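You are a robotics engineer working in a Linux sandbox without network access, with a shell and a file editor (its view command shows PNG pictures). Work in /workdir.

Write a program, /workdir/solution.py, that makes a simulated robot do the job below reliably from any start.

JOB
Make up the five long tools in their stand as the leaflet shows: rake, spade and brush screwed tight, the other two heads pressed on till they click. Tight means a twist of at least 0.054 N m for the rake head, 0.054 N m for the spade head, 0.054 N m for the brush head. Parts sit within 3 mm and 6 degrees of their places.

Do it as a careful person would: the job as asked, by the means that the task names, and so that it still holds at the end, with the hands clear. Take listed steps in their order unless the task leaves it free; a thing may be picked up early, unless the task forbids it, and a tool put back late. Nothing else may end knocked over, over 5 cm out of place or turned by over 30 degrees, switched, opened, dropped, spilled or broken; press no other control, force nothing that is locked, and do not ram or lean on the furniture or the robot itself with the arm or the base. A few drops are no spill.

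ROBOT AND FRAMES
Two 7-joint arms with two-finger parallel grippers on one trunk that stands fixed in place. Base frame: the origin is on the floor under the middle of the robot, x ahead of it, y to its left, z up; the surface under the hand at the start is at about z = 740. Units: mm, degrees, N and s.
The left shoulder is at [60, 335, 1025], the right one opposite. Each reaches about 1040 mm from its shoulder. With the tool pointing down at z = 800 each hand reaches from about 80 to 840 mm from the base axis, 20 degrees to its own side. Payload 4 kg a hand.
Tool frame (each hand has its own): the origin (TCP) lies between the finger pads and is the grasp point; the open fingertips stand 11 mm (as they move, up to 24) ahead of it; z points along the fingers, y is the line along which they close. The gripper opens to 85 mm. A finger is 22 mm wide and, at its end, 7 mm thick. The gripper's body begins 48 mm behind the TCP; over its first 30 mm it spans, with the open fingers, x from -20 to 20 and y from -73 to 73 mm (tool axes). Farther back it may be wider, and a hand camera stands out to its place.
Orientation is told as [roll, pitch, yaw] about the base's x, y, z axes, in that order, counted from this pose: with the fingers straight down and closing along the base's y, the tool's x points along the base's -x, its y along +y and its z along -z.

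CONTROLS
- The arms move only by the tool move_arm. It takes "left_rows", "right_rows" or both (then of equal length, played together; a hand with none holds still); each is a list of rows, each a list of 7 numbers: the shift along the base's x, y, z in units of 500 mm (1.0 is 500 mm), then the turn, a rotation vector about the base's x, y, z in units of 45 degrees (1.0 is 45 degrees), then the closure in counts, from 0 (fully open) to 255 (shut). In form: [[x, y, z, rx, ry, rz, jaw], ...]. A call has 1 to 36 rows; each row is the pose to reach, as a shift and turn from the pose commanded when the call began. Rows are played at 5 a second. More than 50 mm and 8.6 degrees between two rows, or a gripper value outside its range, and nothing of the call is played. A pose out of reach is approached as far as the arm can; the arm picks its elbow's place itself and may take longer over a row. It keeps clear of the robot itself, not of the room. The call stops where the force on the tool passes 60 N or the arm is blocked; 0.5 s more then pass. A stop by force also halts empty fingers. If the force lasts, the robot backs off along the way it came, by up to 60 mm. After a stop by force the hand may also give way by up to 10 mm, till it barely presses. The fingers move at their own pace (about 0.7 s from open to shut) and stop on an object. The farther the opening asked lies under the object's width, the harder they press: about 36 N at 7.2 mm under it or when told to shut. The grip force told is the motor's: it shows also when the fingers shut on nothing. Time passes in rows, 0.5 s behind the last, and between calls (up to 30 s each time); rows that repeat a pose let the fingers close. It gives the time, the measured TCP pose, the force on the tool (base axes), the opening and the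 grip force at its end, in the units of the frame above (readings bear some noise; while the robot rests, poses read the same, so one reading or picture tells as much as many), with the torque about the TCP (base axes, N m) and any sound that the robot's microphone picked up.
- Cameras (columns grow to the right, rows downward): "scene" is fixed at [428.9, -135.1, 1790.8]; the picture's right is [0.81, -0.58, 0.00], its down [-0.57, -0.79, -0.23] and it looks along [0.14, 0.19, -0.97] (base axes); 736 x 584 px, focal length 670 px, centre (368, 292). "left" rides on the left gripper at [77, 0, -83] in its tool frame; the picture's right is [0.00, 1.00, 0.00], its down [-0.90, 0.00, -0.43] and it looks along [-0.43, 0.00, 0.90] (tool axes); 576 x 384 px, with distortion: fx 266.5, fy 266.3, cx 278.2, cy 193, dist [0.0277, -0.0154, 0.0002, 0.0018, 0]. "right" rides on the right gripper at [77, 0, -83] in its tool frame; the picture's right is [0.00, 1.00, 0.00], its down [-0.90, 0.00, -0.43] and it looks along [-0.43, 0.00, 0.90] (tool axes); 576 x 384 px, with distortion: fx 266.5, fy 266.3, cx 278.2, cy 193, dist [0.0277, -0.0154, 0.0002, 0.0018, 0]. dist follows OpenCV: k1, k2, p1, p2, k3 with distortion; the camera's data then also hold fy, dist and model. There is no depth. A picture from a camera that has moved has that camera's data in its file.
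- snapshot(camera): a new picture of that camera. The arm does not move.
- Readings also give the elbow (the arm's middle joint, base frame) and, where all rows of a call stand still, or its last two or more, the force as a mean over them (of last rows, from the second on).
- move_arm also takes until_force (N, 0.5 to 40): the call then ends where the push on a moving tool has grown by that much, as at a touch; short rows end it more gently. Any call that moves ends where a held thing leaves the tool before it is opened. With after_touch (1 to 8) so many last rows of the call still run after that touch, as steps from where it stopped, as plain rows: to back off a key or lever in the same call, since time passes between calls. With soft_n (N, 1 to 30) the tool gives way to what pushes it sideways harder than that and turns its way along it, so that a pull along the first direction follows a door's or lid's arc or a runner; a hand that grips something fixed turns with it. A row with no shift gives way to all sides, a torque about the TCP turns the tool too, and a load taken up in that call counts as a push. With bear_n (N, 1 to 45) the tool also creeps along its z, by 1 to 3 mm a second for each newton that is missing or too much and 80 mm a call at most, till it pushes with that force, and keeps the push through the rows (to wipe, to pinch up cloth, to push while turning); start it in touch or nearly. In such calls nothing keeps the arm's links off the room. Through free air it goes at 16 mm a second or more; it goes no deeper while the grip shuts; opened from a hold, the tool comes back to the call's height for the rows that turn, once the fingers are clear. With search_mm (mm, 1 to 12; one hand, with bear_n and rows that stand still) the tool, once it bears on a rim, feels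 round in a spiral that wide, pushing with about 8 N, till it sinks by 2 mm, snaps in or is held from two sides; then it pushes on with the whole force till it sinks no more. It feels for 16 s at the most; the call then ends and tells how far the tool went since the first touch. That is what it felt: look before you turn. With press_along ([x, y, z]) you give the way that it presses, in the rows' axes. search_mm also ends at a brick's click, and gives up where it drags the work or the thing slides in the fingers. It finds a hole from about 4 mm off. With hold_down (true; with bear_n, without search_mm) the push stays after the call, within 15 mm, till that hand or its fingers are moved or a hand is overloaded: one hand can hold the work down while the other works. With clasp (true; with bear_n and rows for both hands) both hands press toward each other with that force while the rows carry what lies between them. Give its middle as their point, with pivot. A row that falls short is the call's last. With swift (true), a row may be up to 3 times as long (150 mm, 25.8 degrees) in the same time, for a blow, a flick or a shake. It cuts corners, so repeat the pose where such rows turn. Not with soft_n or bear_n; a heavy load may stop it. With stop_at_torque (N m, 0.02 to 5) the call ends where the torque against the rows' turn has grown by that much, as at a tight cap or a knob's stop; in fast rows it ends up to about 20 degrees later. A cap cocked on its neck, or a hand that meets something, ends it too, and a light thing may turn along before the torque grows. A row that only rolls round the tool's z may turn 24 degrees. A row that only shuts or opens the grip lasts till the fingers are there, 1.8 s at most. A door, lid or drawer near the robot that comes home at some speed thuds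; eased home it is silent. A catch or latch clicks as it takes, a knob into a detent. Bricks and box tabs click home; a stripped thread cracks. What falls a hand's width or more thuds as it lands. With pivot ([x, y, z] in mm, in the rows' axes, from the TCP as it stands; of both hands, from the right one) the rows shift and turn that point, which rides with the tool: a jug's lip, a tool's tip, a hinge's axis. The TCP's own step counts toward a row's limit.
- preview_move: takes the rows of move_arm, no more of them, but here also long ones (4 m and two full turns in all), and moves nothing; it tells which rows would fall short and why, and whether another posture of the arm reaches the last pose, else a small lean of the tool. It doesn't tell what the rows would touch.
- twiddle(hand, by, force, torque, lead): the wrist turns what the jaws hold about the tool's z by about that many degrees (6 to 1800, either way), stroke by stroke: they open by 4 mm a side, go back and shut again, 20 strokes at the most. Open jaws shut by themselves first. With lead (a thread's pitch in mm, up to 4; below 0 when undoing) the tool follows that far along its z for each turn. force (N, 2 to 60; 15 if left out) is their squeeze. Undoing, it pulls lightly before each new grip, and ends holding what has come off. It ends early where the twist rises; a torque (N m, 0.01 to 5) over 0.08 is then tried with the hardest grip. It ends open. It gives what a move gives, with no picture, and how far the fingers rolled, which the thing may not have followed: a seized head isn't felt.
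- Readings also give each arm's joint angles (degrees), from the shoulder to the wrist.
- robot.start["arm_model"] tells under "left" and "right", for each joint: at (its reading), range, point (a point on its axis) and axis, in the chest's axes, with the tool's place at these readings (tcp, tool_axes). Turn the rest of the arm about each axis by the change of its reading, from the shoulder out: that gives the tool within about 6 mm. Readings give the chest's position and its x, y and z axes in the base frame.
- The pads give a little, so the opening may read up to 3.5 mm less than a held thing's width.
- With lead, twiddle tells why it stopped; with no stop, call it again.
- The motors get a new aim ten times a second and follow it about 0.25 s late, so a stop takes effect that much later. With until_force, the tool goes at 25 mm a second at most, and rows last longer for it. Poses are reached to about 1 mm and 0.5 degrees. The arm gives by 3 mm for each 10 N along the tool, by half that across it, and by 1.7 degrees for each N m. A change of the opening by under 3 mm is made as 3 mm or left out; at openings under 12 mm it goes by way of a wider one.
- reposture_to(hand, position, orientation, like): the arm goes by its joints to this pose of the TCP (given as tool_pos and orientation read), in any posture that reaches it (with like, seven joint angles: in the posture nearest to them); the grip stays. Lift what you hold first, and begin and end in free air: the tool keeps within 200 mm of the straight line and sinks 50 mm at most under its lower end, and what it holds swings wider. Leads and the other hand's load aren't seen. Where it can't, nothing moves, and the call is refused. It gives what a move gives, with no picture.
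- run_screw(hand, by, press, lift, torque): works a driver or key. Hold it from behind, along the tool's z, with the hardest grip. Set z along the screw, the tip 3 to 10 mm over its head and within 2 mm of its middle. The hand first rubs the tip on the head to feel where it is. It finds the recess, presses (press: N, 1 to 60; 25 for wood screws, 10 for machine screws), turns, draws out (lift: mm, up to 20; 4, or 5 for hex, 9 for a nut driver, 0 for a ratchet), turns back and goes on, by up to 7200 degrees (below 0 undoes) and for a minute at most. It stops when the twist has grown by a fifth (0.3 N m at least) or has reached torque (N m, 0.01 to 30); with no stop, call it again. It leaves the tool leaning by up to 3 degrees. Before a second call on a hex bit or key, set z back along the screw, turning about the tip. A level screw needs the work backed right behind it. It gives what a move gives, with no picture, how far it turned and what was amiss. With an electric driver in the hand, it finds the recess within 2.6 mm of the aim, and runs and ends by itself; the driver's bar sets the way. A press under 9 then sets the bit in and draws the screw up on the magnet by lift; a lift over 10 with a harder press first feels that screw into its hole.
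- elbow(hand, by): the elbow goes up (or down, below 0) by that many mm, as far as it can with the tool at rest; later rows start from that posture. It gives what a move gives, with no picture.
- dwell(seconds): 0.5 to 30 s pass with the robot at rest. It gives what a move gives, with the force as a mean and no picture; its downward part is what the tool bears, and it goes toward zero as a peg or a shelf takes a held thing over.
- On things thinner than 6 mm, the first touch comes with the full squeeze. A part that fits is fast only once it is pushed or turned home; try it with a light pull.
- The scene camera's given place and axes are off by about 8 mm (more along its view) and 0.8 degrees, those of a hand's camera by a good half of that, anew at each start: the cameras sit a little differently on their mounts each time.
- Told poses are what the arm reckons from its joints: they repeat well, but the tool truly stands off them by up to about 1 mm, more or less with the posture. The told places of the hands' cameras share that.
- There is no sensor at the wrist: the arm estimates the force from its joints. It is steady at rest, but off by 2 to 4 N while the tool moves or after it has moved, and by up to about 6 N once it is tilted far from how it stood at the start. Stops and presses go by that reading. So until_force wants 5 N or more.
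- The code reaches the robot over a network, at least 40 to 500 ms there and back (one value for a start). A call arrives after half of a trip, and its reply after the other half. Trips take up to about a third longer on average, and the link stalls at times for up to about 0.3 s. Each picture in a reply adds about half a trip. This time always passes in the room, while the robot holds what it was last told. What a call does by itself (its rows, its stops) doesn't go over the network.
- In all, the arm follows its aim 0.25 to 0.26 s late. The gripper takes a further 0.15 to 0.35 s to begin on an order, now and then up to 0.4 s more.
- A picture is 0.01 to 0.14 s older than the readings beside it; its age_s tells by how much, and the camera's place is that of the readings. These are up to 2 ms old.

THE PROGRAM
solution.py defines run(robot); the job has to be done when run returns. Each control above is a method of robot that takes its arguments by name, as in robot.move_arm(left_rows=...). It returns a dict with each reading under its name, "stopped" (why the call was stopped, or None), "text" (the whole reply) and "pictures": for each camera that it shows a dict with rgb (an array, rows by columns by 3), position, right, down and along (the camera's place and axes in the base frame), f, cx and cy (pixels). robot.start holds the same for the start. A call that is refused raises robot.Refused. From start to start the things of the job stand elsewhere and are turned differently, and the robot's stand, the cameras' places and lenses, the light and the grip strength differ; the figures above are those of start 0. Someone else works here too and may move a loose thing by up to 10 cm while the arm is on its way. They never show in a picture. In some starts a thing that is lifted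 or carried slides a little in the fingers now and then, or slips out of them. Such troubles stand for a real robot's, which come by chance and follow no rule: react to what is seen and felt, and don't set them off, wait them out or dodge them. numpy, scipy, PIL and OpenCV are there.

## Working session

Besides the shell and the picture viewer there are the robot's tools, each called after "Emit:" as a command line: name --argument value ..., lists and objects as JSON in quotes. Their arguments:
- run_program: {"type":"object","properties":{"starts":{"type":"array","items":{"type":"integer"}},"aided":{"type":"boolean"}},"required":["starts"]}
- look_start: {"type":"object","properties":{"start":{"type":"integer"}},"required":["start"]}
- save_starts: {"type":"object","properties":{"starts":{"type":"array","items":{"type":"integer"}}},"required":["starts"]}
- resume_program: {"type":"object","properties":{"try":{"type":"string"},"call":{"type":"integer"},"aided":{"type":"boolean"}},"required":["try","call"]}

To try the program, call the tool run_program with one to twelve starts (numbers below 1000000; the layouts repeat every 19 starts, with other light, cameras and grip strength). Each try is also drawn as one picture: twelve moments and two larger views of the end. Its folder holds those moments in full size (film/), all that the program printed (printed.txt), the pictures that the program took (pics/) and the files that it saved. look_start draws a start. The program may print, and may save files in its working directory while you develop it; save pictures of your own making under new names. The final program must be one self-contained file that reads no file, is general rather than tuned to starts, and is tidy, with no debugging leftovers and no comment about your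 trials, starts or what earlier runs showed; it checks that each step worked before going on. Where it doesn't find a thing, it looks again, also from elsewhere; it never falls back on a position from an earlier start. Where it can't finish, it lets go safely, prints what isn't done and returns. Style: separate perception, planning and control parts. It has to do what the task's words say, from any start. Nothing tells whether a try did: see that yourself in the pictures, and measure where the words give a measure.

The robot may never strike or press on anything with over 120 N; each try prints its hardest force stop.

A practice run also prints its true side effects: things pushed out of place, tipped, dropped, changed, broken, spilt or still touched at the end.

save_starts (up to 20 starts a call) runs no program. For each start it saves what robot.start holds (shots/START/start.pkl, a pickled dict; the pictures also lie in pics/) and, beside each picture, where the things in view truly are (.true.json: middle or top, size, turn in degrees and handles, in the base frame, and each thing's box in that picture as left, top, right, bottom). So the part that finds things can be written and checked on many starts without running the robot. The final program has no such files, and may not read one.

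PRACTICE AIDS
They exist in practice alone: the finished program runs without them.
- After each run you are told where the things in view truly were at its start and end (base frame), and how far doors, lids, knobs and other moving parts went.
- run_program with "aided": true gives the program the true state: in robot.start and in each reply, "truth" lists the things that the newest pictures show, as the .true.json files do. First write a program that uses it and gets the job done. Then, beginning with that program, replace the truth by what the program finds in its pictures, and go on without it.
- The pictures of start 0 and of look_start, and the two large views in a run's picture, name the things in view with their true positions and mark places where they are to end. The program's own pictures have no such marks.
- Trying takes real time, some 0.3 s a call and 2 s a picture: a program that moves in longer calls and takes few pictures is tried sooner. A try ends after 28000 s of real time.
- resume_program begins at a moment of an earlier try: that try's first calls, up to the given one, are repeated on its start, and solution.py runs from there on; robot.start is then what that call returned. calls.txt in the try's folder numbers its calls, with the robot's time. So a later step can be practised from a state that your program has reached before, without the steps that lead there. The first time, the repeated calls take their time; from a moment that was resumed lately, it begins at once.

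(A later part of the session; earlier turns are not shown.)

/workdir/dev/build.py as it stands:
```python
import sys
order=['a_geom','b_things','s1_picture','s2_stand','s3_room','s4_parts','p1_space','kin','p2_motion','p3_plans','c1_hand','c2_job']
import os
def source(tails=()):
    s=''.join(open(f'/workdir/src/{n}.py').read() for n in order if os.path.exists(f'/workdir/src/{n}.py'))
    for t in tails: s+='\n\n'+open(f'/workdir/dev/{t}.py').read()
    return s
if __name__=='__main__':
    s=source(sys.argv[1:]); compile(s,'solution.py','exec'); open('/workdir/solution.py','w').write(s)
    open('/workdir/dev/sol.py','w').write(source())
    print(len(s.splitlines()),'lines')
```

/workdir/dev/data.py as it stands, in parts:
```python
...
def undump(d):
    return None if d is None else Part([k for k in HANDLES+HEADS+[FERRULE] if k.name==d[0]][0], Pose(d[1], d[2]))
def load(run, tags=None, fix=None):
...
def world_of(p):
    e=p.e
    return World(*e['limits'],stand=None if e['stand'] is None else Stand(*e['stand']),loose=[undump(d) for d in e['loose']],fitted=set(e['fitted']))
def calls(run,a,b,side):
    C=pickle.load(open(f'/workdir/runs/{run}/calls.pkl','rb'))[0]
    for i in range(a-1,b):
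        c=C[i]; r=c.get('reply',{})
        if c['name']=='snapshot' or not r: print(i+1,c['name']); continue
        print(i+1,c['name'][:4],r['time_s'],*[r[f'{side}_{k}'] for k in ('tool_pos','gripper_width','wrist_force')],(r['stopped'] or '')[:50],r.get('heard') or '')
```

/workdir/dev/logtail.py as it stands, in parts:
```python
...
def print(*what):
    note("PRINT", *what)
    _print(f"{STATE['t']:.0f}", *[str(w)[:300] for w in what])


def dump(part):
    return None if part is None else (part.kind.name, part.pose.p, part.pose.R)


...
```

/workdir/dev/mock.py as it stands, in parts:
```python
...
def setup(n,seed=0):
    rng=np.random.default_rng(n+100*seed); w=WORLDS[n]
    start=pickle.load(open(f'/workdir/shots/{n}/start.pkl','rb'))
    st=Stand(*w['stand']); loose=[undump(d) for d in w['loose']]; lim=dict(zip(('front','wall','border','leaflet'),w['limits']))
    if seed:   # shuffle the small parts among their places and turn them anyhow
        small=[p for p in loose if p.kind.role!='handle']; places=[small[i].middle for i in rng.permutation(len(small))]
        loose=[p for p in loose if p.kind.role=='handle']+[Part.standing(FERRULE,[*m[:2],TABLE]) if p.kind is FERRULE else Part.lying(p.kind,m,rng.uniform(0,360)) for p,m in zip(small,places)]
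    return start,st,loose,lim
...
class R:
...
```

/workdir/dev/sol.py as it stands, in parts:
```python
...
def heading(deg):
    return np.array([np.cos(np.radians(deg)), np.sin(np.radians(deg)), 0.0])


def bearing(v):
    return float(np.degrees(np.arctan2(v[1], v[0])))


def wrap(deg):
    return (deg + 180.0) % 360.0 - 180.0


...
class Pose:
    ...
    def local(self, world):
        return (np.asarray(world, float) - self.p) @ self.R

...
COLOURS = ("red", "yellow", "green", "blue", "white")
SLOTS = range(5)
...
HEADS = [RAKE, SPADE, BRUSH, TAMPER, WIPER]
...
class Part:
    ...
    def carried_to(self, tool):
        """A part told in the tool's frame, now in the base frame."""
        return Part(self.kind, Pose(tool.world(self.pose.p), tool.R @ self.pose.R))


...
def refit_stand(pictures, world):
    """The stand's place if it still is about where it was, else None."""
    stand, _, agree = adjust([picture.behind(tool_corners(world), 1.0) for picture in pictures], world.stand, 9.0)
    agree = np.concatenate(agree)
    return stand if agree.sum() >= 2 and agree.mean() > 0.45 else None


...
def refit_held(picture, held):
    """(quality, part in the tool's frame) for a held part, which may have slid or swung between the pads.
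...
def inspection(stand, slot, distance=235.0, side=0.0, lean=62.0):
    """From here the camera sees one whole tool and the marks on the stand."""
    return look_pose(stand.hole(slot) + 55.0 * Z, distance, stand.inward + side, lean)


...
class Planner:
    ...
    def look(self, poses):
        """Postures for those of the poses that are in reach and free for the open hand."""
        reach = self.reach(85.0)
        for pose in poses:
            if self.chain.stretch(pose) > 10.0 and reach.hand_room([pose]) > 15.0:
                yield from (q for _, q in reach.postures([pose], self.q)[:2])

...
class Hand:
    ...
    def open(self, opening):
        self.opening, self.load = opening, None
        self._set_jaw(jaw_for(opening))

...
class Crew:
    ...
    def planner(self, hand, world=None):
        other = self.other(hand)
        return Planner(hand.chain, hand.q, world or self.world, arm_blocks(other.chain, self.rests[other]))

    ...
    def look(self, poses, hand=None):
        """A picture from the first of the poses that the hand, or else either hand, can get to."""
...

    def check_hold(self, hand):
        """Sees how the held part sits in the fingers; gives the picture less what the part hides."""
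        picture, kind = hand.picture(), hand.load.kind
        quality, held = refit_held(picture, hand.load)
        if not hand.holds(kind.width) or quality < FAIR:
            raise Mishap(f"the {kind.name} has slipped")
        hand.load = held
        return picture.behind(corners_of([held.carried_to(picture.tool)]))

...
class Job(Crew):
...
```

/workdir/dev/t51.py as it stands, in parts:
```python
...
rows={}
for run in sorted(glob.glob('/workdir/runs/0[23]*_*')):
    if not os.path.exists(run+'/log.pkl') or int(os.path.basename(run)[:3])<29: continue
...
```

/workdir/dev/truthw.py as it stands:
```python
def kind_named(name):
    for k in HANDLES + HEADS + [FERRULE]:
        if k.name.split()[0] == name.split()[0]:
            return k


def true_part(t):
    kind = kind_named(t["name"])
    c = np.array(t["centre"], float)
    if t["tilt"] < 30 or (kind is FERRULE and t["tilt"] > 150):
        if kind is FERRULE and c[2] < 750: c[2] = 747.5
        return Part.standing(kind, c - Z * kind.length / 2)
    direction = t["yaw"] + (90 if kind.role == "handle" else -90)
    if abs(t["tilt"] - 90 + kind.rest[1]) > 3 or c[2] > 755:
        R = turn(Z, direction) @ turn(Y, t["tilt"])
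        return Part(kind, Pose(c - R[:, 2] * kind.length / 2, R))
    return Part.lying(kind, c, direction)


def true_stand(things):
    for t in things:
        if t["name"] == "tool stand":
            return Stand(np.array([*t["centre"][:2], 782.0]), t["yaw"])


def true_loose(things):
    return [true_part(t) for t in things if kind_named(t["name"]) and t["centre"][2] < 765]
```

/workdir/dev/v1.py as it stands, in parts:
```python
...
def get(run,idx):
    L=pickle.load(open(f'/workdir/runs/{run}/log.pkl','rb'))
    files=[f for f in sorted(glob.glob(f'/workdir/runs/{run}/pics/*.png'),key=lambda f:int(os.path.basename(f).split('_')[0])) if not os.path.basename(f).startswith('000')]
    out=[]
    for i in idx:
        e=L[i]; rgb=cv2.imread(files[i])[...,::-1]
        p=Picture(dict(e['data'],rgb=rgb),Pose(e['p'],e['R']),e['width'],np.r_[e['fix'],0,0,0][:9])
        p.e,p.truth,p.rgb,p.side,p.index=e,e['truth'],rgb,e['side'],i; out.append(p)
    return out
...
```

```bash
cd /workdir/dev; python build.py >/dev/null; cat v1.py; cat > t53.py <<'E'
from data import *
import re
rows={}
h=lambda a: wrap(2*a)/2
for run in sorted(glob.glob('/workdir/runs/0[23]*_*')):
    if not os.path.exists(run+'/log.pkl') or not 28<=int(os.path.basename(run)[:3])<=30: continue
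    L=pickle.load(open(f'{run}/log.pkl','rb'))
    g=lambda e,n:[t for t in e['truth'] if t['name'].startswith(n)]
    for name in ('rake','spade','wiper'):
        txt=''
        for i,e in enumerate(L):
            if not e.get('task') or e['task'][0]!=name or not g(e,name): continue
            t=g(e,name)[0]
            if e['tag']=='check_hold':
                ty=bearing(e['R'][:,1]); 
                est=undump(e['load']).carried_to(Pose(e['p'],e['R']))
                up=est.slope>50
                txt+=f" | hold{'U' if up else 'L'} tool {h(ty-e['stand'][1]):.0f} true {h(t['yaw']-e['stand'][1]):.0f} tilt {t['tilt']}"
            elif e['tag'] in('come_to','inspect') and g(e,'tool'):
                hd=g(e,COLOURS[e['task'][1]])
                txt+=f" | {e['tag']} {h(t['yaw']-g(e,'tool')[0]['yaw']):.0f} hd {wrap(4*(hd[0]['yaw']-g(e,'tool')[0]['yaw']))/4 if hd else 99:.0f}"
        rows.setdefault(name,[]).append(os.path.basename(run).replace('start','')+txt[:230])
for n,r in rows.items(): print(n); print('\n'.join(r))
E
python t53.py | head -80
```

```text
from data import *
def get(run,idx):
    L=pickle.load(open(f'/workdir/runs/{run}/log.pkl','rb'))
    files=[f for f in sorted(glob.glob(f'/workdir/runs/{run}/pics/*.png'),key=lambda f:int(os.path.basename(f).split('_')[0])) if not os.path.basename(f).startswith('000')]
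    out=[]
    for i in idx:
        e=L[i]; rgb=cv2.imread(files[i])[...,::-1]
        p=Picture(dict(e['data'],rgb=rgb),Pose(e['p'],e['R']),e['width'],np.r_[e['fix'],0,0,0][:9])
        p.e,p.truth,p.rgb,p.side,p.index=e,e['truth'],rgb,e['side'],i; out.append(p)
    return out
if __name__=='__main__':
    ims=[]
    for a in sys.argv[2:]:
        run,idx=a.split(':'); ims+=[label(p.rgb.copy(),f'{run} {p.index} {p.e["tag"]}') for p in get(run,map(int,idx.split(',')))]
    wr('a.png',tile(ims,int(sys.argv[1])))
rake
028_10
028_11
028_12 | holdL tool -12 true -12 tilt 101 | holdU tool 0 true 0 tilt 27 | come_to 0 hd 0 | inspect -2 hd -2
028_13
028_2 | holdL tool -82 true -82 tilt 100 | holdU tool 0 true 0 tilt 26 | come_to -1 hd 0 | inspect 2 hd 3
028_4 | holdL tool -83 true -83 tilt 99 | holdU tool -0 true -3 tilt 25 | come_to -2 hd 0 | inspect -5 hd -2
028_7 | holdL tool -58 true -58 tilt 100 | holdU tool -0 true -1 tilt 25 | come_to 0 hd 0 | inspect -1 hd -1
028_8
029_10 | holdL tool 6 true 6 tilt 100 | holdU tool 0 true -1 tilt 38 | come_to -2 hd 0 | inspect -3 hd -1
029_11 | holdL tool -20 true -20 tilt 98 | holdU tool 3 true 6 tilt 37 | come_to 7 hd 0 | inspect 9 hd 2
029_12 | holdL tool -12 true -12 tilt 100 | holdU tool 0 true -6 tilt 38 | come_to -12 hd 0 | inspect -10 hd 0
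029_13
029_3 | holdL tool -29 true -28 tilt 100 | holdU tool 0 true -4 tilt 38 | come_to -5 hd 0 | inspect -4 hd 0
029_8 | holdL tool -59 true -58 tilt 101 | holdU tool -0 true -1 tilt 39 | come_to -1 hd 0 | inspect -2 hd -1
030_32 | holdL tool -45 true -45 tilt 101 | holdU tool 0 true 0 tilt 39 | come_to 0 hd 0 | inspect -2 hd -2
030_33 | holdL tool -78 true -79 tilt 99 | holdU tool -0 true 5 tilt 37 | come_to 9 hd 1 | inspect 5 hd -2
030_37 | holdL tool -57 true -57 tilt 99 | holdU tool -0 true 2 tilt 37 | come_to 3 hd 1 | inspect 1 hd -2
030_43 | holdL tool -44 true -44 tilt 100 | holdU tool -0 true -2 tilt 38 | come_to -3 hd 0 | inspect -1 hd 0 | come_to -1 hd 0 | inspect -1 hd 1
030_53 | holdL tool 12 true 11 tilt 100 | holdU tool -0 true 2 tilt 38 | come_to 8 hd 1 | inspect 5 hd 0
030_63 | holdL tool -90 true 90 tilt 100 | holdU tool 0 true 2 tilt 38 | come_to 3 hd 0 | inspect 2 hd -1
030_73 | holdL tool -69 true -69 tilt 100 | holdU tool 0 true 1 tilt 38 | come_to 1 hd 0 | inspect -1 hd -2
030_85 | holdL tool -27 true -28 tilt 99 | holdU tool 0 true 3 tilt 37 | come_to 4 hd 0 | inspect 4 hd 0
030_93 | holdL tool 35 true 35 tilt 100 | holdU tool 0 true 0 tilt 38 | come_to -1 hd 0 | inspect -1 hd 0
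spade
028_10
028_11
028_12 | holdL tool -52 true -54 tilt 98 | holdU tool -16 true -7 tilt 24 | come_to -9 hd 0 | inspect -12 hd -2
028_13
028_2 | holdL tool -50 true -50 tilt 99 | holdU tool -9 true -8 tilt 25 | come_to -11 hd 0 | inspect -13 hd -2
028_4 | holdL tool -2 true 0 tilt 99 | holdU tool 18 true 8 tilt 25 | come_to 8 hd -1 | inspect 7 hd -2
028_7 | holdL tool 71 true 72 tilt 99 | holdU tool 16 true 8 tilt 24 | come_to 7 hd 0 | inspect 7 hd -1
028_8
029_10 | holdL tool -3 true -1 tilt 99 | holdU tool -25 true -32 tilt 36 | come_to -35 hd 0 | inspect -36 hd -2
029_11 | holdL tool 11 true 13 tilt 98 | holdU tool 25 true 19 tilt 36 | come_to 17 hd 0 | inspect 16 hd -1
029_12 | holdL tool -52 true -55 tilt 98 | holdU tool -21 true -14 tilt 36 | come_to -8 hd 0 | inspect -11 hd -2
029_13
029_3 | holdL tool 29 true 28 tilt 99 | holdU tool -14 true -11 tilt 37 | come_to -8 hd 1 | inspect -12 hd -2
029_8 | holdL tool 71 true 70 tilt 98 | holdU tool -14 true -14 tilt 24 | come_to -14 hd 0 | inspect -16 hd -2
030_32 | holdL tool 58 true 57 tilt 99 | holdU tool -7 true -5 tilt 37 | come_to -2 hd 0 | inspect -5 hd -2
030_33 | holdL tool -43 true -44 tilt 99 | holdU tool -11 true -2 tilt 37 | come_to -3 hd 0 | inspect -5 hd -2
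030_37 | holdL tool -12 true -13 tilt 99 | holdU tool -6 true 2 tilt 37 | come_to -4 hd 0 | inspect -6 hd -1
030_43 | holdL tool -11 true -13 tilt 99 | holdU tool -11 true -3 tilt 37 | come_to 2 hd 0 | inspect -1 hd -3
030_53 | holdL tool 71 true 71 tilt 99 | holdU tool 7 true -1 tilt 32 | come_to 1 hd -1 | inspect 0 hd -2
030_63 | holdL tool 3 true 5 tilt 99 | holdU tool 11 true 7 tilt 37 | come_to 0 hd 0 | inspect 0 hd 0
030_73 | holdL tool 80 true 79 tilt 99 | holdU tool -16 true -12 tilt 37 | holdU tool -4 true 0 tilt 37 | come_to 6 hd 0 | inspect 4 hd -3
030_85 | holdL tool -25 true -25 tilt 98 | holdU tool 2 true 2 tilt 36 | come_to 7 hd 0 | inspect 5 hd -2
030_93 | holdL tool 44 true 44 tilt 99 | holdU tool -9 true -5 tilt 32 | come_to 4 hd 0 | inspect 1 hd -2
wiper
028_10
028_11
028_12 | inspect -59 hd 0 | inspect -59 hd 0 | inspect -59 hd 0 | inspect -59 hd 0 | inspect -59 hd 0 | inspect -59 hd 0
028_13
028_2 | holdL tool 26 true 26 tilt 90 | holdU tool -0 true 0 tilt 16 | come_to 1 hd 0 | inspect 0 hd 0
028_4 | holdL tool -37 true -38 tilt 90 | holdU tool 0 true -1 tilt 16 | come_to -1 hd 0 | inspect -1 hd 0
028_7 | holdL tool -59 true -59 tilt 90 | holdU tool 0 true -0 tilt 16 | come_to 0 hd 0 | inspect 0 hd 0
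028_8
029_10 | holdL tool -89 true -89 tilt 90 | holdU tool 0 true -0 tilt 27 | come_to 0 hd 0 | inspect 0 hd 0
029_11 | holdL tool 50 true 50 tilt 90 | inspect 79 hd 0 | inspect 79 hd 0 | inspect 79 hd 0 | inspect 79 hd 0 | inspect 79 hd 0 | inspect 79 hd 0 | inspect 79 hd 0 | inspect 79 hd 0
029_12 | holdL tool 1 true 1 tilt 90 | holdU tool -0 true 0 tilt 28 | come_to 0 hd 0 | inspect 0 hd 0
029_13
029_3 | holdL tool -48 true -49 tilt 90 | holdU tool 0 true 0 tilt 29 | come_to 0 hd 0 | inspect -1 hd 0 | inspect -1 hd 0 | come_to -1 hd 0 | inspect 0 hd 0
029_8 | holdL tool 87 true 88 tilt 90 | holdU tool 0 true 1 tilt 28 | come_to 1 hd 0 | inspect 0 hd 0
030_32 | holdL tool 33 true 33 tilt 90 | holdU tool -0 true 0 tilt 28 | come_to 0 hd 0 | inspect -1 hd 0
030_33 | holdL tool 59 true 59 tilt 90 | holdU tool -0 true -0 tilt 27 | come_to -11 hd 0 | inspect -11 hd 0 | inspect -11 hd 0 | inspect -11 hd 0 | inspect -11 hd 0 | holdL tool 47 true 47 tilt 89 | holdU tool 0 true -0 tilt 28 | come_
030_37 | holdL tool -33 true -33 tilt 90 | holdU tool 0 true -0 tilt 28 | come_to 0 hd 0 | inspect -1 hd 0
030_43 | holdL tool -24 true -24 tilt 90 | holdU tool -0 true 0 tilt 28 | come_to -1 hd 0 | inspect -1 hd 0
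030_53 | holdL tool 38 true 37 tilt 90 | holdU tool 0 true 0 tilt 28 | come_to 8 hd 1 | inspect 7 hd 0
030_63 | holdL tool 11 true 12 tilt 89 | holdU tool 0 true 1 tilt 27 | come_to 0 hd 0 | inspect 0 hd 0
030_73 | holdL tool 39 true 39 tilt 90 | holdU tool 0 true 0 tilt 28 | come_to -1 hd 0 | inspect -1 hd 0
030_85 | holdL tool 4 true 4 tilt 90 | holdU tool -0 true 0 tilt 28 | come_to 0 hd 0 | inspect 0 hd 0 | inspect 0 hd 0 | inspect 0 hd 0 | come_to 0 hd 0 | inspect -1 hd 0
030_93 | holdL tool 45 true 45 tilt 90 | holdU tool -0 true -1 tilt 28 | come_to -5 hd 0 | inspect -5 hd 0
```

```bash
cd /workdir/dev; cat exp3.py; cat peek.py; cut -c1-170 ../runs/039_start53/trace.txt | head -50
```

```text
def _lower(self, hand, kind, fitting):
    hand.go(fitting.approach, step=15.0, turn_step=5.0)
    hand.go(fitting.entry, step=15.0)
    hand.go(fitting.above); hand.trim(fitting.above)
    inw, side = -fitting.away, np.cross(Z, -fitting.away)
    def see():
        pic = hand.picture()
        g = lambda n: ([t for t in pic.truth if t["name"].startswith(n)] or [dict(centre=[0, 0, 0], tilt=-1, yaw=0)])[0]
        return g(kind.name), g(COLOURS[kind.slot])
    def uv(d): return np.round([d @ inw, d @ side], 1)
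    hole = self.world.stand.hole(kind.slot) + [1.1, -0.9, 0]
    h, _ = see()
    rel = (np.array(h["centre"]) - hand.pose.p) * [1, 1, 0]
    for u, v in [(-3, 0), (-4, 0), (-4, 1.5), (-5, 0), (-6, 0), (-7, 0), (0, 3), (0, 4.5), (0, 6), (3, 0), (4.5, 0), (6, 0), (-2, 0), (0, 2), (2, 0), (0, 0), (-3, 1), (-3, -1), (-3.5, 0)]:
        goal = Pose((hole - rel) * [1, 1, 0] + u * inw + v * side + fitting.above.p * Z, fitting.above.R)
        hand.go(goal); hand.trim(goal)
        h0, g0 = see()
        touched = hand.sink(30.0, 13.0)
        z, f = hand.pose.p[2], hand.force[2]
        h1, g1 = see()
        hand.go(hand.aim.shifted((goal.p[2] - hand.aim.p[2]) * Z), step=10.0)
        h2, g2 = see()
        note("LAND", (u, v), "before", uv(np.array(h0["centre"]) - hole), "tilt", h0["tilt"], g0["tilt"], "| tcp z", round(z, 1), "f", f, "head", uv(np.array(h1["centre"]) - hole), h1["centre"][2] - kind.length / 2, "tilt", h1["tilt"], "handle", uv(np.array(g1["centre"]) - hole), g1["tilt"],
             "| lifted", h2["centre"][2] - kind.length / 2, "handle z", g2["centre"][2], "yaw", h2["yaw"])
    raise GivenUp
Job.lower = _lower
def _peek(hand, what):
    task = STATE.get("task")
    if not task or task[0] not in ("wiper", "rake", "spade") or not STATE.get("fitting"): return
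    pic = hand.picture()
    g = lambda n: [t for t in pic.truth if t["name"].startswith(n)]
    note("PEEK", what, [(t["centre"], t["yaw"], t["tilt"]) for t in g(task[0])], "hand", round(bearing(hand.pose.R[:, 1]), 1), hand.pose.p.round(1), hand.width, hand.force)
def _after(name):
    f = getattr(Hand, name)
    def g(self, *a, **k):
        r = f(self, *a, **k); _peek(self, name); return r
    setattr(Hand, name, g)
for _n in ("sink", "open", "go"): _after(_n)
_fit0 = Job.fit
def _fit(self, *a):
    STATE["fitting"] = True
    try: return _fit0(self, *a)
    finally: STATE["fitting"] = False
Job.fit = _fit
[0s c0 p0] make_up rake 0 cpu 0
[0s c0 p0] pick rake [ 647. -240.  745.] right [0.0, 0.0, 6.0, 0.0, 1.0, 0.0, 0.0] 
[583s c6 p1]      refit_loose q 0.68 moved [1.6 1.9 0. ] err [-0.4 -0.1  0.1] tilt 101
[590s c11 p1] fit rake 0 
[591s c13 p2]      refit_held q 0.68 moved [-0.2 -0.2 -0.1] 0.0deg w 14.0 err [-1.1  0.1 -0.1] tilt 100
[602s c19 p3]      refit_held q 0.66 moved [-0.8 -0.  -0.5] 0.0deg w 14.0 err [ 0.6  0.2 -2.1] tilt 38
[602s c19 p3]      refit_stand err [-0.9  0.8] z 782.1 yaw -0.2
[612s c29 p5]    sink -> touch of 30.0 at 13.0 N: tcp [736.69140249 123.44380859 908.37592772] f [-1.   1.9  0.9] w 14.0 base z 907.5
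[616s c34 p7] LAND (-3, 0) before [-3.2  0.1] tilt 1 0 | tcp z 908.4 f 0.9 head [-4.2 -0.1] 910.0 tilt 3 handle [-0.  -0.2] 0 | lifted 918.0 handle z 830.0 yaw 78.0
[622s c41 p8]    sink -> touch of 30.0 at 13.0 N: tcp [735.99140249 122.64380859 908.17592772] f [-1.8  0.9  2.5] w 14.0 base z 907.3
[625s c46 p10] LAND (-4, 0) before [-4.2 -0.1] tilt 3 0 | tcp z 908.2 f 2.5 head [-5.1 -0.4] 909.0 tilt 5 handle [-1.  -0.4] 0 | lifted 918.0 handle z 830.0 yaw 78.0
[633s c53 p11]    sink -> touch of 30.0 at 13.0 N: tcp [736.19140249 125.94380859 907.17592772] f [-1.1  0.6  2.6] w 14.0 base z 906.3
[636s c58 p13] LAND (-4, 1.5) before [-4.6  1.8] tilt 4 0 | tcp z 907.2 f 2.6 head [-6.6  1.3] 909.0 tilt 9 handle [-0.  -0.2] 0 | lifted 919.0 handle z 830.0 yaw 79.0
[643s c65 p14]    sink -> touch of 30.0 at 13.0 N: tcp [735.09140249 123.94380859 900.57592772] f [0.1 1.4 2.6] w 13.7 base z 899.7
[646s c70 p16] LAND (-5, 0) before [-7.3  0.1] tilt 9 0 | tcp z 900.6 f 2.6 head [-16.5   0. ] 902.0 tilt 41 handle [-0.  -0.2] 0 | lifted 918.0 handle z 830.0 yaw 83.0
[652s c75 p17]    sink -> touch of 30.0 at 13.0 N: tcp [734.39140249 123.94380859 899.97592772] f [1.4 1.4 1.9] w 13.7 base z 899.0
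[655s c80 p19] LAND (-6, 0) before [-17.5  -0.2] tilt 41 0 | tcp z 900.0 f 1.9 head [-18.7   0.6] 901.0 tilt 45 handle [-0.  -0.2] 0 | lifted 917.0 handle z 830.0 yaw 83.
[662s c87 p20]    sink -> free of 30.0 at 13.0 N: tcp [732.09140249 123.34380859 888.17592772] f [-1.5  3.1  4.5] w 13.7 base z 887.2
[666s c92 p22] LAND (-7, 0) before [-19.7   0.3] tilt 45 0 | tcp z 888.2 f 4.5 head [-19.7   0.3] 888.0 tilt 45 handle [1.9 0.3] 2 | lifted 917.0 handle z 830.0 yaw 83.0
[673s c99 p23]    sink -> touch of 30.0 at 13.0 N: tcp [740.69140249 124.34380859 899.67592772] f [-0.2  1.1  1.9] w 13.7 base z 898.8
[676s c104 p25] LAND (0, 3) before [-11.9   2.2] tilt 45 0 | tcp z 899.7 f 1.9 head [-11.9   2.2] 901.0 tilt 44 handle [1.7 1.2] 1 | lifted 918.0 handle z 830.0 yaw 84.0
[682s c109 p26]    sink -> touch of 30.0 at 13.0 N: tcp [740.99140249 127.64380859 909.27592772] f [0.4 2.5 2.5] w 13.7 base z 908.3
[685s c114 p28] LAND (0, 4.5) before [-11.4   4.3] tilt 44 0 | tcp z 909.3 f 2.5 head [-12.6   5.1] 910.0 tilt 44 handle [-0.  -0.2] 0 | lifted 917.0 handle z 830.0 yaw 8
[691s c121 p29]    sink -> touch of 30.0 at 13.0 N: tcp [742.09140249 128.84380859 909.57592772] f [-0.1  2.4  1. ] w 13.7 base z 908.6
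[695s c126 p31] LAND (0, 6) before [-10.9   6.5] tilt 44 1 | tcp z 909.6 f 1.0 head [-11.8   6.3] 911.0 tilt 44 handle [-0.3  0.8] 1 | lifted 918.0 handle z 830.0 yaw 84.
[702s c132 p32]    sink -> free of 30.0 at 13.0 N: tcp [743.79140249 119.64380859 887.67592772] f [2.9 0.4 2. ] w 13.7 base z 886.6
[706s c137 p34] LAND (3, 0) before [-8.5  0.9] tilt 44 0 | tcp z 887.7 f 2.0 head [-1.  -0.4] 893.0 tilt 23 handle [-3.  -0.9] 3 | lifted 922.0 handle z 830.0 yaw 89.0
[712s c143 p35]    sink -> free of 30.0 at 13.0 N: tcp [744.29140249 119.94380859 886.77592772] f [-1.4  1.2  1.5] w 14.0 base z 885.8
[716s c148 p37] LAND (4.5, 0) before [-1.2  0.5] tilt 23 0 | tcp z 886.8 f 1.5 head [17.2  0.8] 893.0 tilt 38 handle [-2.  -0.7] 2 | lifted 922.0 handle z 830.0 yaw 91.0
[721s c153 p38]    sink -> free of 30.0 at 13.0 N: tcp [745.79140249 119.34380859 887.27592772] f [-0.9  2.8  2.1] w 14.0 base z 886.2
[725s c158 p40] LAND (6, 0) before [18.4  0. ] tilt 39 0 | tcp z 887.3 f 2.1 head [19.4  0.2] 893.0 tilt 39 handle [-1.  -0.4] 1 | lifted 922.0 handle z 830.0 yaw 90.0
[732s c165 p41]    sink -> free of 30.0 at 13.0 N: tcp [738.89140249 122.54380859 895.07592772] f [-0.9  1.8  8.4] w 14.0 base z 894.2
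[736s c171 p43] LAND (-2, 0) before [11.1  0.4] tilt 38 1 | tcp z 895.1 f 8.4 head [11.9  1.6] 902.0 tilt 38 handle [-0.3  0.8] 1 | lifted 924.0 handle z 830.0 yaw 91.0
[740s c175 p44]    sink -> free of 30.0 at 13.0 N: tcp [741.29140249 123.74380859 895.27592772] f [-0.8  2.2  9.7] w 13.7 base z 894.4
[745s c181 p46] LAND (0, 2) before [12.9  1.8] tilt 38 0 | tcp z 895.3 f 9.7 head [15.8  2.5] 900.0 tilt 47 handle [-0.3  0.8] 1 | lifted 922.0 handle z 830.0 yaw 88.0
[749s c185 p47]    sink -> free of 30.0 at 13.0 N: tcp [742.59140249 122.24380859 894.97592772] f [0.2 2.5 9. ] w 13.7 base z 894.1
[754s c191 p49] LAND (2, 0) before [17.2  0.8] tilt 47 0 | tcp z 895.0 f 9.0 head [17.   1.7] 900.0 tilt 47 handle [0.7 1. ] 1 | lifted 922.0 handle z 830.0 yaw 88.0
[761s c198 p50]    sink -> free of 30.0 at 13.0 N: tcp [740.19140249 121.84380859 894.97592772] f [-0.1  2.1  9.1] w 13.7 base z 894.1
[766s c204 p52] LAND (0, 0) before [15.   1.3] tilt 47 0 | tcp z 895.0 f 9.1 head [15.3  0.3] 900.0 tilt 47 handle [-0.  -0.2] 0 | lifted 922.0 handle z 830.0 yaw 88.0
[772s c209 p53]    sink -> free of 30.0 at 13.0 N: tcp [737.09140249 122.84380859 892.97592772] f [-2.4  1.2  7.4] w 8.2 base z 892.1
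[776s c215 p55] LAND (-3, 1) before [11.9  1.6] tilt 47 0 | tcp z 893.0 f 7.4 head [-36.7  -1.6] 883.0 tilt 105 handle [0.9 0. ] 1 | lifted 907.0 handle z 854.0 yaw 100.0
[781s c219 p56]    sink -> free of 30.0 at 13.0 N: tcp [737.19140249 122.04380859 892.97592772] f [-2.1  0.4  8.9] w 8.2 base z 892.1
[785s c225 p58] LAND (-3, -1) before [-37.2  -3.8] tilt 106 1 | tcp z 893.0 f 8.9 head [-37.4  -2.8] 883.0 tilt 106 handle [0.9 0. ] 1 | lifted 907.0 handle z 854.0 yaw 1
[791s c230 p59]    sink -> free of 30.0 at 13.0 N: tcp [737.09140249 122.94380859 892.77592772] f [-2.2  2.1  7.5] w 8.2 base z 891.9
[795s c236 p61] LAND (-3.5, 0) before [-38.4  -3. ] tilt 105 0 | tcp z 892.8 f 7.5 head [-37.4  -2.8] 883.0 tilt 106 handle [0.9 0. ] 1 | lifted 908.0 handle z 854.0 yaw 
[795s c236 p61] PRINT Giving up.
[795s c236 p61] finish  
[797s c237 p61] put_down  
[819s c246 p61] PRINT Not done: the rake at the red dot.
[819s c246 p61] PRINT end, cpu 2, 61 pictures
```

```bash
cd /workdir/dev; for r in 030 035 036 037 038; do echo == $r; grep -A9 "fit rake" ../runs/${r}_start53/trace.txt | grep -v PEEK | head -9 | sed -E 's/([0-9]\.[0-9])[0-9]+/\1/g' | cut -c1-150; done; python t51.py | cut -c1-130 | awk 'NF>6' | head -40
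```

```text
== 030
[590s c382 p54] fit rake 0 
[591s c384 p55]      refit_held q 0.6 moved [-0.3 -0.5 -0.2] 0.0deg w 14.0 err [-0.7  0.6  0.4] tilt 100
[601s c390 p56]      refit_held q 0.6 moved [-0.7  0.4 -0.4] 0.0deg w 14.0 err [-0.2  0.5 -2. ] tilt 38
[601s c390 p56]      refit_stand err [-0.9  0.7] z 782.3 yaw -0.2
[608s c394 p56]    sink -> touch of 28.0 at 13.0 N: tcp [736.9 123.6 908.0] f [-1.6  0.7  1. ] w 13.7 base z 907.1
[614s c399 p56]    sink -> free of 28.0 at 13.0 N: tcp [739.4 123.2 901.2] f [-2.8  0.8 12.7] w 14.0 base z 900.5
[619s c402 p56] screw  
[640s c410 p57]      refit_stand err [-0.7  0.9] z 782.4 yaw -0.3
[640s c410 p57]      refit_seated q 0.5 h 2.4 true err [-0.6  1.1 -2.6] tilt 0 yaw 8
== 035
[590s c11 p1] fit rake 0 
[591s c13 p2]      refit_held q 0.6 moved [-0.1 -0.4 -0.1] 0.0deg w 13.7 err [-1.2 -0.1 -0.3] tilt 100
[601s c19 p3]      refit_held q 0.6 moved [-1.1  0.2 -0.6] 0.0deg w 13.7 err [-0.1 -0.3 -2.2] tilt 38
[601s c19 p3]      refit_stand err [-1.1  0.9] z 782.3 yaw -0.2
[611s c25 p3]    sink -> touch of 28.0 at 13.0 N: tcp [738.3 122.9 901.7] f [-1.7  0.9  2.1] w 14.0 base z 900.7
[619s c31 p4] YAW placed 0.0 rake [([754.0, 118.0, 925.0], 0)] yaw 6 handle [-103.0]
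[626s c35 p5] YAW placed 40.0 rake [([754.0, 118.0, 925.0], 0)] yaw 6 handle [-103.0]
[649s c44 p6] YAW placed -40.0 rake [([754.0, 118.0, 925.0], 0)] yaw 6 handle [-103.0]
[655s c48 p7]      refit_stand err [-0.9  0.9] z 782.4 yaw -0.3
== 036
[590s c11 p1] fit rake 0 
[591s c13 p2]      refit_held q 0.6 moved [-0.1 -0.2 -0. ] 0.0deg w 14.0 err [-1.1  0.4 -0.9] tilt 100
[602s c19 p3]      refit_held q 0.6 moved [-1.   0.  -0.6] 0.0deg w 14.0 err [ 0.2 -0.2 -1.7] tilt 38
[602s c19 p3]      refit_stand err [-1.1  1.2] z 782.5 yaw -0.2
[609s c23 p3]    sink -> touch of 28.0 at 13.0 N: tcp [736.2 123.4 907.3] f [ 0.3  0.6 -0.3] w 13.7 base z 906.4
[616s c27 p3]    heard thud
[617s c29 p4] YAW placed 0.0 rake [([665.0, 15.0, 745.0], 100)] yaw 70 handle [(-103.0, 830.0)]
[624s c33 p5] YAW placed 40.0 rake [([665.0, 15.0, 745.0], 100)] yaw 70 handle [(-103.0, 830.0)]
[647s c42 p6] YAW placed -40.0 rake [([665.0, 15.0, 745.0], 100)] yaw 70 handle [(-103.0, 830.0)]
== 037
[590s c11 p1] fit rake 0 
[591s c13 p2]      refit_held q 0.6 moved [ 0.3 -0.3  0.2] 0.0deg w 14.0 err [-1.4 -0.1 -0.5] tilt 100
[601s c19 p3]      refit_held q 0.6 moved [-1.  -0.1 -0.6] 0.0deg w 14.0 err [-0.2  0.7 -1.7] tilt 38
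[601s c19 p3]      refit_stand err [-1.1  1. ] z 782.3 yaw -0.2
[610s c23 p3]    sink -> free of 30.0 at 13.0 N: tcp [736.9 124.7 899.4] f [-0.1  0.5 13.5] w 13.7 base z 899.1
[619s c29 p3]    heard thud
[620s c31 p4] YAW placed 0.0 rake [([649.0, 89.0, 745.0], 101)] yaw 61 handle [(-103.0, 830.0)]
[627s c35 p5] YAW placed 40.0 rake [([649.0, 89.0, 745.0], 101)] yaw 61 handle [(-103.0, 830.0)]
[650s c44 p6] YAW placed -40.0 rake [([649.0, 89.0, 745.0], 101)] yaw 61 handle [(-103.0, 830.0)]
== 038
[590s c11 p1] fit rake 0 
[591s c13 p2]      refit_held q 0.6 moved [0.6 0.1 0.3] 0.0deg w 14.0 err [-1.5  0.2 -0.3] tilt 99
[601s c19 p3]      refit_held q 0.6 moved [-1.3 -0.1 -0.7] 0.0deg w 13.7 err [ 0.   0.1 -1.7] tilt 38
[601s c19 p3]      refit_stand err [-1.   0.9] z 782.2 yaw -0.2
[612s c29 p6]    sink -> touch of 30.0 at 13.0 N: tcp [736.3 123.7 908.5] f [1.1 2.6 1. ] w 13.7 base z 907.9Traceback (most recent call last):
  File "/workdir/dev/t51.py", line 18, in <module>
    rows.setdefault(name,[]).append(f"{os.path.basename(run)[:3]}_{os.path.basename(run)[9:]:3}{s[0]} true {tb:.0f} err {base[ks[-1]+1]-tb:+.1f} {txt}")
                                                                                                                              ~~^^^^
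IndexError: list index out of range
```

```bash
cd /workdir/dev; python - <<'E'
from data import *
np.set_printoptions(precision=1,suppress=True)
print('037'); calls('037_start53',21,29,'right')
print('030'); calls('030_start53',393,402,'right')
print('036'); calls('036_start53',22,27,'right')
C=pickle.load(open('/workdir/runs/037_start53/calls.pkl','rb'))[0]
print(C[22]['reply']['text'][:900])
E
```

```text
037
21 move 605.6 [735.8, 122.7, 925.8] 13.7 [-2.3, 1.3, 0.7]  
22 move 607.1 [735.7, 122.7, 916.5] 13.7 [-1.3, 1.9, 1.2]  
23 move 609.7 [736.2, 125.0, 898.7] 13.7 [-0.1, 0.5, 13.5]  
24 dwel 611.3 [736.3, 124.6, 898.1] 13.7 [-1.3, 1.1, 13.1]  
25 move 612.9 [736.4, 124.8, 897.2] 23.8 [-1.3, 1.2, -0.5]  
26 move 614.5 [676.8, 136.4, 871.6] 23.8 [0.0, 3.6, -0.3]  
27 move 615.4 [678.0, 139.0, 882.8] 23.8 [-0.2, 2.9, 0.4]  
28 repo 617.8 [652.1, 143.4, 918.6] 23.8 [-0.9, -0.1, -0.8]  
29 move 619.3 [652.2, 143.4, 918.5] 85.0 [-0.7, -0.2, -0.7]  thud
030
393 move 605.7 [735.5, 123.4, 916.7] 14.0 [-0.3, 1.9, -0.2]  
394 move 608.2 [736.2, 123.9, 907.3] 13.7 [-1.6, 0.7, 1.0] stopped in row 9 (right hand): the force on the to 
395 move 608.9 [735.6, 123.8, 916.7] 13.7 [-0.1, 1.6, -1.4]  
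396 move 609.7 [737.5, 121.9, 916.5] 13.7 [-0.6, 1.4, 0.5]  
397 move 610.5 [739.0, 121.7, 916.5] 13.7 [-2.0, 1.2, 1.2]  
398 move 611.3 [737.7, 122.8, 916.3] 13.7 [0.6, 0.8, 0.9]  
399 move 613.9 [738.7, 123.5, 900.5] 14.0 [-2.8, 0.8, 12.7]  
400 move 615.5 [738.6, 123.4, 900.3] 23.8 [-1.7, 2.3, 1.2]  
401 move 617.9 [678.8, 136.7, 902.7] 23.8 [-1.0, 1.0, 1.2]  
402 move 618.8 [681.0, 136.5, 915.5] 23.8 [-0.4, 1.8, 0.6]  
036
22 move 606.3 [735.4, 122.9, 917.1] 14.0 [-0.9, 1.1, 0.9]  
23 move 608.9 [735.5, 123.7, 906.6] 13.7 [0.3, 0.6, -0.3] stopped in row 10 (right hand): the force on the t 
24 move 610.1 [735.1, 122.7, 906.5] 23.8 [1.0, 1.2, 1.0]  
25 move 612.4 [677.6, 137.0, 891.2] 23.8 [-1.3, 2.0, 0.5]  
26 repo 614.8 [653.0, 142.7, 919.1] 23.8 [0.6, 0.8, -1.6]  
27 move 616.3 [652.9, 143.0, 919.1] 85.0 [0.6, 0.8, -1.5]  thud
time_s: 609.7
left_tool_pos: [440.3, 318.4, 1170.6]
left_orientation: [0.2, 0.1, -179.9]
left_wrist_force: [1.4, -1.3, 2.0]
left_torque: [0.21, 0.04, -0.14]
left_gripper_width: 85.0
left_grasp_force: 0.2
left_joint angles: [2.4, 9.3, 1.3, 73.4, -0.4, 97.2, -1.3]
left_elbow: [129.2, 332.0, 1440.0]
right_tool_pos: [736.2, 125.0, 898.7]
right_orientation: [-176.5, 78.0, -9.7]
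right_wrist_force: [-0.1, 0.5, 13.5]
right_torque: [0.35, -0.11, -0.46]
right_gripper_width: 13.7
right_grasp_force: 29.1
right_joint angles: [61.7, 87.5, 22.3, 47.1, 94.3, 72.1, -140.6]
right_elbow: [264.9, 36.9, 1040.9]
right joints allow a turn about the tool's z of: [30.0, -310.0]
chest position: [-0.3, -0.1, 1024.8]
chest axes: [[1.0, 0.0, 0.0003], [0.0, 1.0, 0.0001], [-0.0003, -0.0001, 1.0]]
```

```bash
cd /workdir/dev; cat > t54.py <<'E'
from v1 import *
np.set_printoptions(precision=1,suppress=True,linewidth=200)
cases=[]
for run in sorted(glob.glob('/workdir/runs/0[23]*_*')):
    if not os.path.exists(run+'/log.pkl') or not 29<=int(os.path.basename(run)[:3])<=30: continue
    L=pickle.load(open(f'{run}/log.pkl','rb')); C=pickle.load(open(f'{run}/calls.pkl','rb'))[0]
    for i,e in enumerate(L):
        if e['tag']=='check_hold' and L[i-1]['tag']=='pick' and i+1<len(L) and L[i+1]['tag']=='check_hold' and e['task'][0] in [k.name for k in HEADS]:
            a,b=get(os.path.basename(run),[i,i+1])
            for p in (a,b): p.tone=p.tone.astype(np.float16)
            cases.append((os.path.basename(run),i))
pickle.dump(cases,open('headcases.pkl','wb'))
rows={}
for run,i in cases:
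    a,b=get(run,[i,i+1]); name=a.e['task'][0]
    g=lambda p,n:[t for t in p.truth if t['name'].startswith(n)]
    if not g(a,name) or not g(b,name) or not g(b,'tool'): continue
    plan=undump(a.e['load']); q1,h1=refit_held(a,plan); q2,h2=refit_held(b,h1)
    st=refit_stand([b],world_of(b))
    if st is None: continue
    err=lambda p,h:(h.middle-p.tool.local(g(p,name)[0]['centre']))
    inw=heading(bearing(b.tool.R[:,2])); se=(st.top-g(b,'tool')[0]['centre'])@inw
    rows.setdefault(name,[]).append(np.r_[err(a,plan),err(a,h1),err(b,h2),se])
    rows.setdefault(run,[]).append(rows[name][-1])
print('plan xyz | first xyz | second xyz | stand inward')
for n,r in rows.items(): print(n.ljust(12),len(r),np.mean(r,0),'sd',np.std(r,0)[[2,5,6,7,8,9]])
E
python t54.py
```

```text
plan xyz | first xyz | second xyz | stand inward
rake         14 [-0.8  0.2  0.1 -0.9 -0.   0.1 -0.9 -0.   0.5 -0.5] sd [0.4 0.4 0.7 0.6 0.7 0.4]
029_start10  5 [-1.2 -0.4  0.8 -1.  -0.1  0.9 -1.  -0.2  0.6 -0.5] sd [0.4 0.4 0.4 0.5 0.4 0.2]
spade        14 [-0.6  0.1  0.3 -0.8 -0.2  0.2 -0.6  0.1  0.1 -0.3] sd [0.5 0.5 0.5 0.6 0.7 0.5]
brush        14 [ 0.  -0.2  0.3 -0.3  0.1  0.1 -0.2  0.1  0.5 -0.2] sd [0.4 0.4 0.8 0.6 0.7 0.6]
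tamper       14 [-0.8  0.3  0.8 -0.7 -0.1  0.9 -0.2  0.2  1.1 -0.2] sd [0.6 0.7 0.8 0.6 0.6 0.6]
wiper        14 [-1.1 -0.1 -0.  -0.1 -0.1  0.5 -0.1  0.2  0.4 -0.4] sd [0.5 0.6 0.6 0.5 0.5 0.7]
029_start11  4 [-0.4  0.6  0.5 -0.8 -0.7  0.2 -0.5 -0.5  0.3  0.3] sd [0.4 0.3 0.5 0.4 0.5 0.3]
029_start12  5 [ 0.4 -0.   0.3  0.8  0.2  0.5  1.2  0.3  0.9  0.5] sd [0.6 0.8 0.7 0.3 0.8 0.4]
029_start3   5 [-1.4  0.1  0.2 -1.  -0.7  0.4 -0.7  0.1  0.9 -0. ] sd [0.3 0.6 0.6 0.3 0.3 0.3]
029_start8   5 [-0.4 -0.   0.3 -0.4  0.4  0.3  0.1  0.8  0.4  0.1] sd [0.4 0.3 0.7 0.5 0.5 0.2]
030_start32  5 [-1.  -0.5 -0.2 -0.9 -0.4 -0.1 -0.5  0.4  0.5 -1.1] sd [0.3 0.3 0.5 0.5 0.3 0.5]
030_start33  6 [-1.3  0.5  0.1 -1.   0.3  0.2 -0.8  0.6  0.9 -0.4] sd [0.7 0.9 0.5 0.4 0.9 0.3]
030_start37  5 [-1.1  0.3  0.1 -0.9 -0.5  0.2 -1.  -0.1  0.6 -0.7] sd [0.4 0.3 0.4 0.3 0.4 0.2]
030_start43  5 [ 0.   0.3  0.6  0.3  0.5  0.8  0.1  0.2  0.7 -0.1] sd [0.6 0.8 0.1 0.4 0.7 0.3]
030_start53  5 [-0.5  0.3  0.2 -0.5 -0.1  0.2 -0.8 -0.4  0.6 -0.9] sd [0.7 0.6 0.6 0.3 0.3 0.1]
030_start63  5 [-0.8  0.1 -0.1 -0.5  0.3  0.1 -0.1 -0.3  0.4  0.4] sd [0.4 0.3 0.4 0.3 0.2 0.2]
030_start73  5 [-0.7 -0.3  0.6 -0.8 -0.2  0.6 -1.1  0.9  0.1 -1.1] sd [0.5 0.5 0.3 0.3 0.9 0.1]
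030_start85  5 [-0.7  0.1  0.4 -0.7 -0.2  0.5 -0.2  0.1  0.6 -0.3] sd [0.7 0.7 0.3 0.3 0.9 0.2]
030_start93  5 [-0.2 -0.2  0.4 -0.4  0.2  0.3 -0.3 -0.4 -0.3 -0.7] sd [0.3 0.4 0.4 0.4 0.8 0.1]
```

```bash
cd /workdir/dev; cat mock.py | head -120; cat mkres.py
```

```text
import sol, pickle, json, glob, sys, time, traceback
from sol import *
exec(open('/workdir/dev/truthw.py').read())
WORLDS=pickle.load(open('/workdir/dev/worlds.pkl','rb'))
def undump(d): return Part([k for k in HANDLES+HEADS+[FERRULE] if k.name==d[0]][0], Pose(d[1], d[2]))
def setup(n,seed=0):
    rng=np.random.default_rng(n+100*seed); w=WORLDS[n]
    start=pickle.load(open(f'/workdir/shots/{n}/start.pkl','rb'))
    st=Stand(*w['stand']); loose=[undump(d) for d in w['loose']]; lim=dict(zip(('front','wall','border','leaflet'),w['limits']))
    if seed:   # shuffle the small parts among their places and turn them anyhow
        small=[p for p in loose if p.kind.role!='handle']; places=[small[i].middle for i in rng.permutation(len(small))]
        loose=[p for p in loose if p.kind.role=='handle']+[Part.standing(FERRULE,[*m[:2],TABLE]) if p.kind is FERRULE else Part.lying(p.kind,m,rng.uniform(0,360)) for p,m in zip(small,places)]
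    return start,st,loose,lim
def rolled(h,n):
    if h.kind is not SPADE or abs(h.pose.R[1,1])<0.99: return h
    return Part(SPADE,Pose(h.pose.p,h.pose.R@turn(Z,12*(1 if (n+int(sys.argv[1]))%2 else -1))))
class R:
    class Refused(Exception): pass
def go(n,seed=0,verbose=False):
    start,st,loose,lim=setup(n,seed); robot=R(); robot.start=start; T=dict(t=0.0,ev=[])
    def _play(h,rows,goal,**o):
        q,ok=h.chain.settle(T.get('q'+h.side,h.q),goal,30); T['t']+=0.2*len(rows)+0.8
        if (not ok or h.chain.slack(q)<0) and T['ev'][-1:]!=['UNREACH']: T['ev'].append('UNREACH')
        h.q=q;h.pose=h.aim=goal;h.width=h.opening if h.jaw<255 else T['w']; return dict(stopped=None)
    def swing(h,q): T['t']+=np.abs(q-h.q).max()/20+1; h.q=T['q'+h.side]=q;h.pose=h.aim=Pose(*h.chain.forward(q)[:2]);return True
    class Pic:
        def __init__(s,h): s.tool=h.pose
        def correct(s,f): pass
        def behind(s,*a): return s
    Hand._play=_play;Hand.swing=swing;Hand.picture=lambda h:Pic(h);Hand.twist_about=lambda h,a:0.2*(h.jaw==255)
    sol.find_stand=lambda p:st; sol.calibrate=lambda p,s:(np.zeros(6),s); sol.find_limits=lambda p,w:replace(w,**lim)
    def fp(p,w,wanted,fallen):
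        if not T.get('seen'): T['seen']=1; return [(0.7,x) for x in loose]
        return [(0.7,x) for x in w.loose]
    sol.find_parts=fp; sol.refit_stand=lambda p,w:w.stand; sol.refit_held=lambda p,h:(0.7,rolled(h,n))
    def rl(p,w,part): T['w']=T['gw']; return 0.7,part
    sol.refit_loose=rl; sol.refit_seated=lambda p,w,k,s:(0.6,0.0) if (k.role,s) in w.fitted else (0,0)
    class J(Job):
        def lower(s,h,k,f): h.go(f.home); return True
        def pick(s,part,h,g,q): T['gw']=g.width; T['ev'].append(f"{part.kind.name[:3]}:{h.side[0]}"+(f"{g.style.lean:.0f}" if g.style.lean not in (-12,38,0) else '')+('B' if g.style.back<0 else '')); return Job.pick(s,part,h,g,q)
        def put_down(s,h,f): T['ev'].append('DOWN'); Job.put_down(s,h,f)
        def screw(s,k): T['w']=13.5; p=s.best(lambda pl:pl.screwing(k)); T['ev'].append(f'scr:{p and p[0].side[0]}{p and p[1].angle:.0f}' if p else 'NOSCREW'); Job.screw(s,k)
    t0=time.time(); sol.print=lambda *a:T['ev'].append(' '.join(map(str,a)))
    try: J(robot).run()
    except Exception: traceback.print_exc()
    print(n,len(loose),'sim %d cpu %d'%(T['t'],time.time()-t0),' '.join(T['ev']).replace('Setback: ','!').replace('All five tools are made up.','OK')[:330],flush=True)
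if __name__=='__main__':
    for n in map(int,sys.argv[2:]): go(n,int(sys.argv[1]))
# mkres.py run:kindname[:n] ... -> tail res.py; prints the calls to resume at
import sys,pickle,base64,zlib
out=[]
for a in sys.argv[1:]:
    run,name,*n=a.split(':'); n=int(n[0]) if n else 0
    C,S,arm=pickle.load(open(f'/workdir/runs/{run}/calls.pkl','rb'))
    lines=[l for l in open(f'/workdir/runs/{run}/trace.txt') if '] make_up' in l]
    idx=[i for i,l in enumerate(lines) if f'make_up {name}' in l][n]
    s=S[idx]; c=s['call']
    while C[c-1]['name']=='snapshot': c-=1
    r=C[c-1]['reply']
    refused=sum('refused' in x for x in C[:c])
    c-=refused; print(run,name,"call",c,'refused before',refused,open(f'/workdir/runs/{run}/calls.txt').read().splitlines()[c-1],r['time_s'])
    out.append((r['left_joint angles']+r['right_joint angles'],s,arm))
blob=base64.b64encode(zlib.compress(pickle.dumps(out))).decode()
open('res.py','w').write(f'''import base64, zlib
RES = pickle.loads(zlib.decompress(base64.b64decode("{blob}")))
def undump(d):
    return None if d is None else Part([k for k in HANDLES+HEADS+[FERRULE] if k.name==d[0]][0], Pose(d[1], d[2]))
def _survey(self):
    e = STATE["snap"]
    self.world = World(*e["limits"], stand=Stand(*e["stand"]), loose=[undump(d) for d in e["loose"]], fitted=set(e["fitted"]))
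    self.done = {{(k, s) for panel in LEAFLET for k, s in panel if (k.name, s) in e["done"]}}
    for h in self.hands:
        d = e["hands"][h.side]; h.jaw, h.opening = d["jaw"], d["opening"]; h.correct(d["fix"])
        if e["busy"] == h.side: self.busy = h
Job.survey = _survey
Job.clear_the_way = lambda self: None
_run1 = run
def run(robot):
    q = np.array(robot.start["left_joint angles"] + robot.start["right_joint angles"])
    _, STATE["snap"], arm = min(RES, key=lambda r: np.abs(q - r[0]).sum())
    robot.start["arm_model"] = robot.start.get("arm_model") or arm
    _run1(robot)
''')
```

```bash
cd /workdir/dev; cat > t55.py <<'E'
import sys; sys.argv=['',0]
from mock import *
for n in range(19):
    start,st,loose,lim=setup(n); robot=R(); robot.start=start
    j=Job(robot); j.world=replace(j.world,**lim,stand=st,fitted={(r,s) for r in ('handle','ferrule','head') for s in SLOTS})
    out=''
    for slot in (0,1,4):
        for way in (1,-1):
            b=[]
            for h in j.hands:
                ok=[a for a in (40,32,24,15) if any(True for _ in j.planner(h).look([inspection(st,slot,d,way*a,l) for d in (235.,270.) for l in (62.,54.,70.)]))]
                b.append(max(ok,default=0))
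            out+=f' {b[0]:2}/{b[1]:2}'
        out+=' |'
    print(n,st.top[:2].round(),round(st.inward),out)
E
python t55.py
```

```text
0 [698. -34.] -6  40/40 40/24 | 40/40 40/32 | 32/40 40/40 |
1 [724.  23.] -3  40/40 40/15 | 40/40 40/24 | 32/40 40/40 |
2 [715.  27.] -13  40/40 40/ 0 | 40/40 40/15 | 40/40 40/40 |
3 [658.  61.] -11  40/40 40/ 0 | 40/40 40/15 | 40/40 40/40 |
4 [710.  35.] 0  40/40 40/24 | 40/40 40/32 | 32/40 40/40 |
5 [734.  34.] -1  40/40 40/15 | 40/40 40/24 | 32/40 40/40 |
6 [715. 158.] -1  40/40 40/ 0 | 40/40 40/15 | 40/40 40/32 |
7 [799. -79.] 3  32/40 40/32 | 32/40 40/40 |  0/40 40/40 |
8 [653. 168.] 0  40/40 40/ 0 | 40/40 40/15 | 40/40 40/40 |
9 [642. -44.] -1  40/40 40/40 | 40/40 40/40 | 24/40 40/40 |
10 [696. 153.] 1  40/40 40/ 0 | 40/40 40/15 | 40/40 40/40 |
11 [691. 167.] -4  40/40 40/ 0 | 40/40 40/ 0 | 40/40 40/32 |
12 [686.  85.] -1  40/40 40/15 | 40/40 40/24 | 40/40 40/40 |
13 [741.  59.] 2  32/40 40/40 | 40/40 40/40 | 40/40 40/24 |
14 [649.  60.] -2  40/40 40/24 | 40/40 40/32 | 40/40 40/40 |
15 [720.  13.] -13  40/40 40/ 0 | 40/40 40/15 | 40/40 40/40 |
16 [649.  43.] 2  40/40 40/24 | 40/40 40/32 | 32/40 40/40 |
17 [681. -62.] -9  40/40 40/24 | 40/40 40/32 | 32/40 40/40 |
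18 [657.  76.] 0  40/40 40/24 | 40/40 40/24 | 40/40 40/40 |
```

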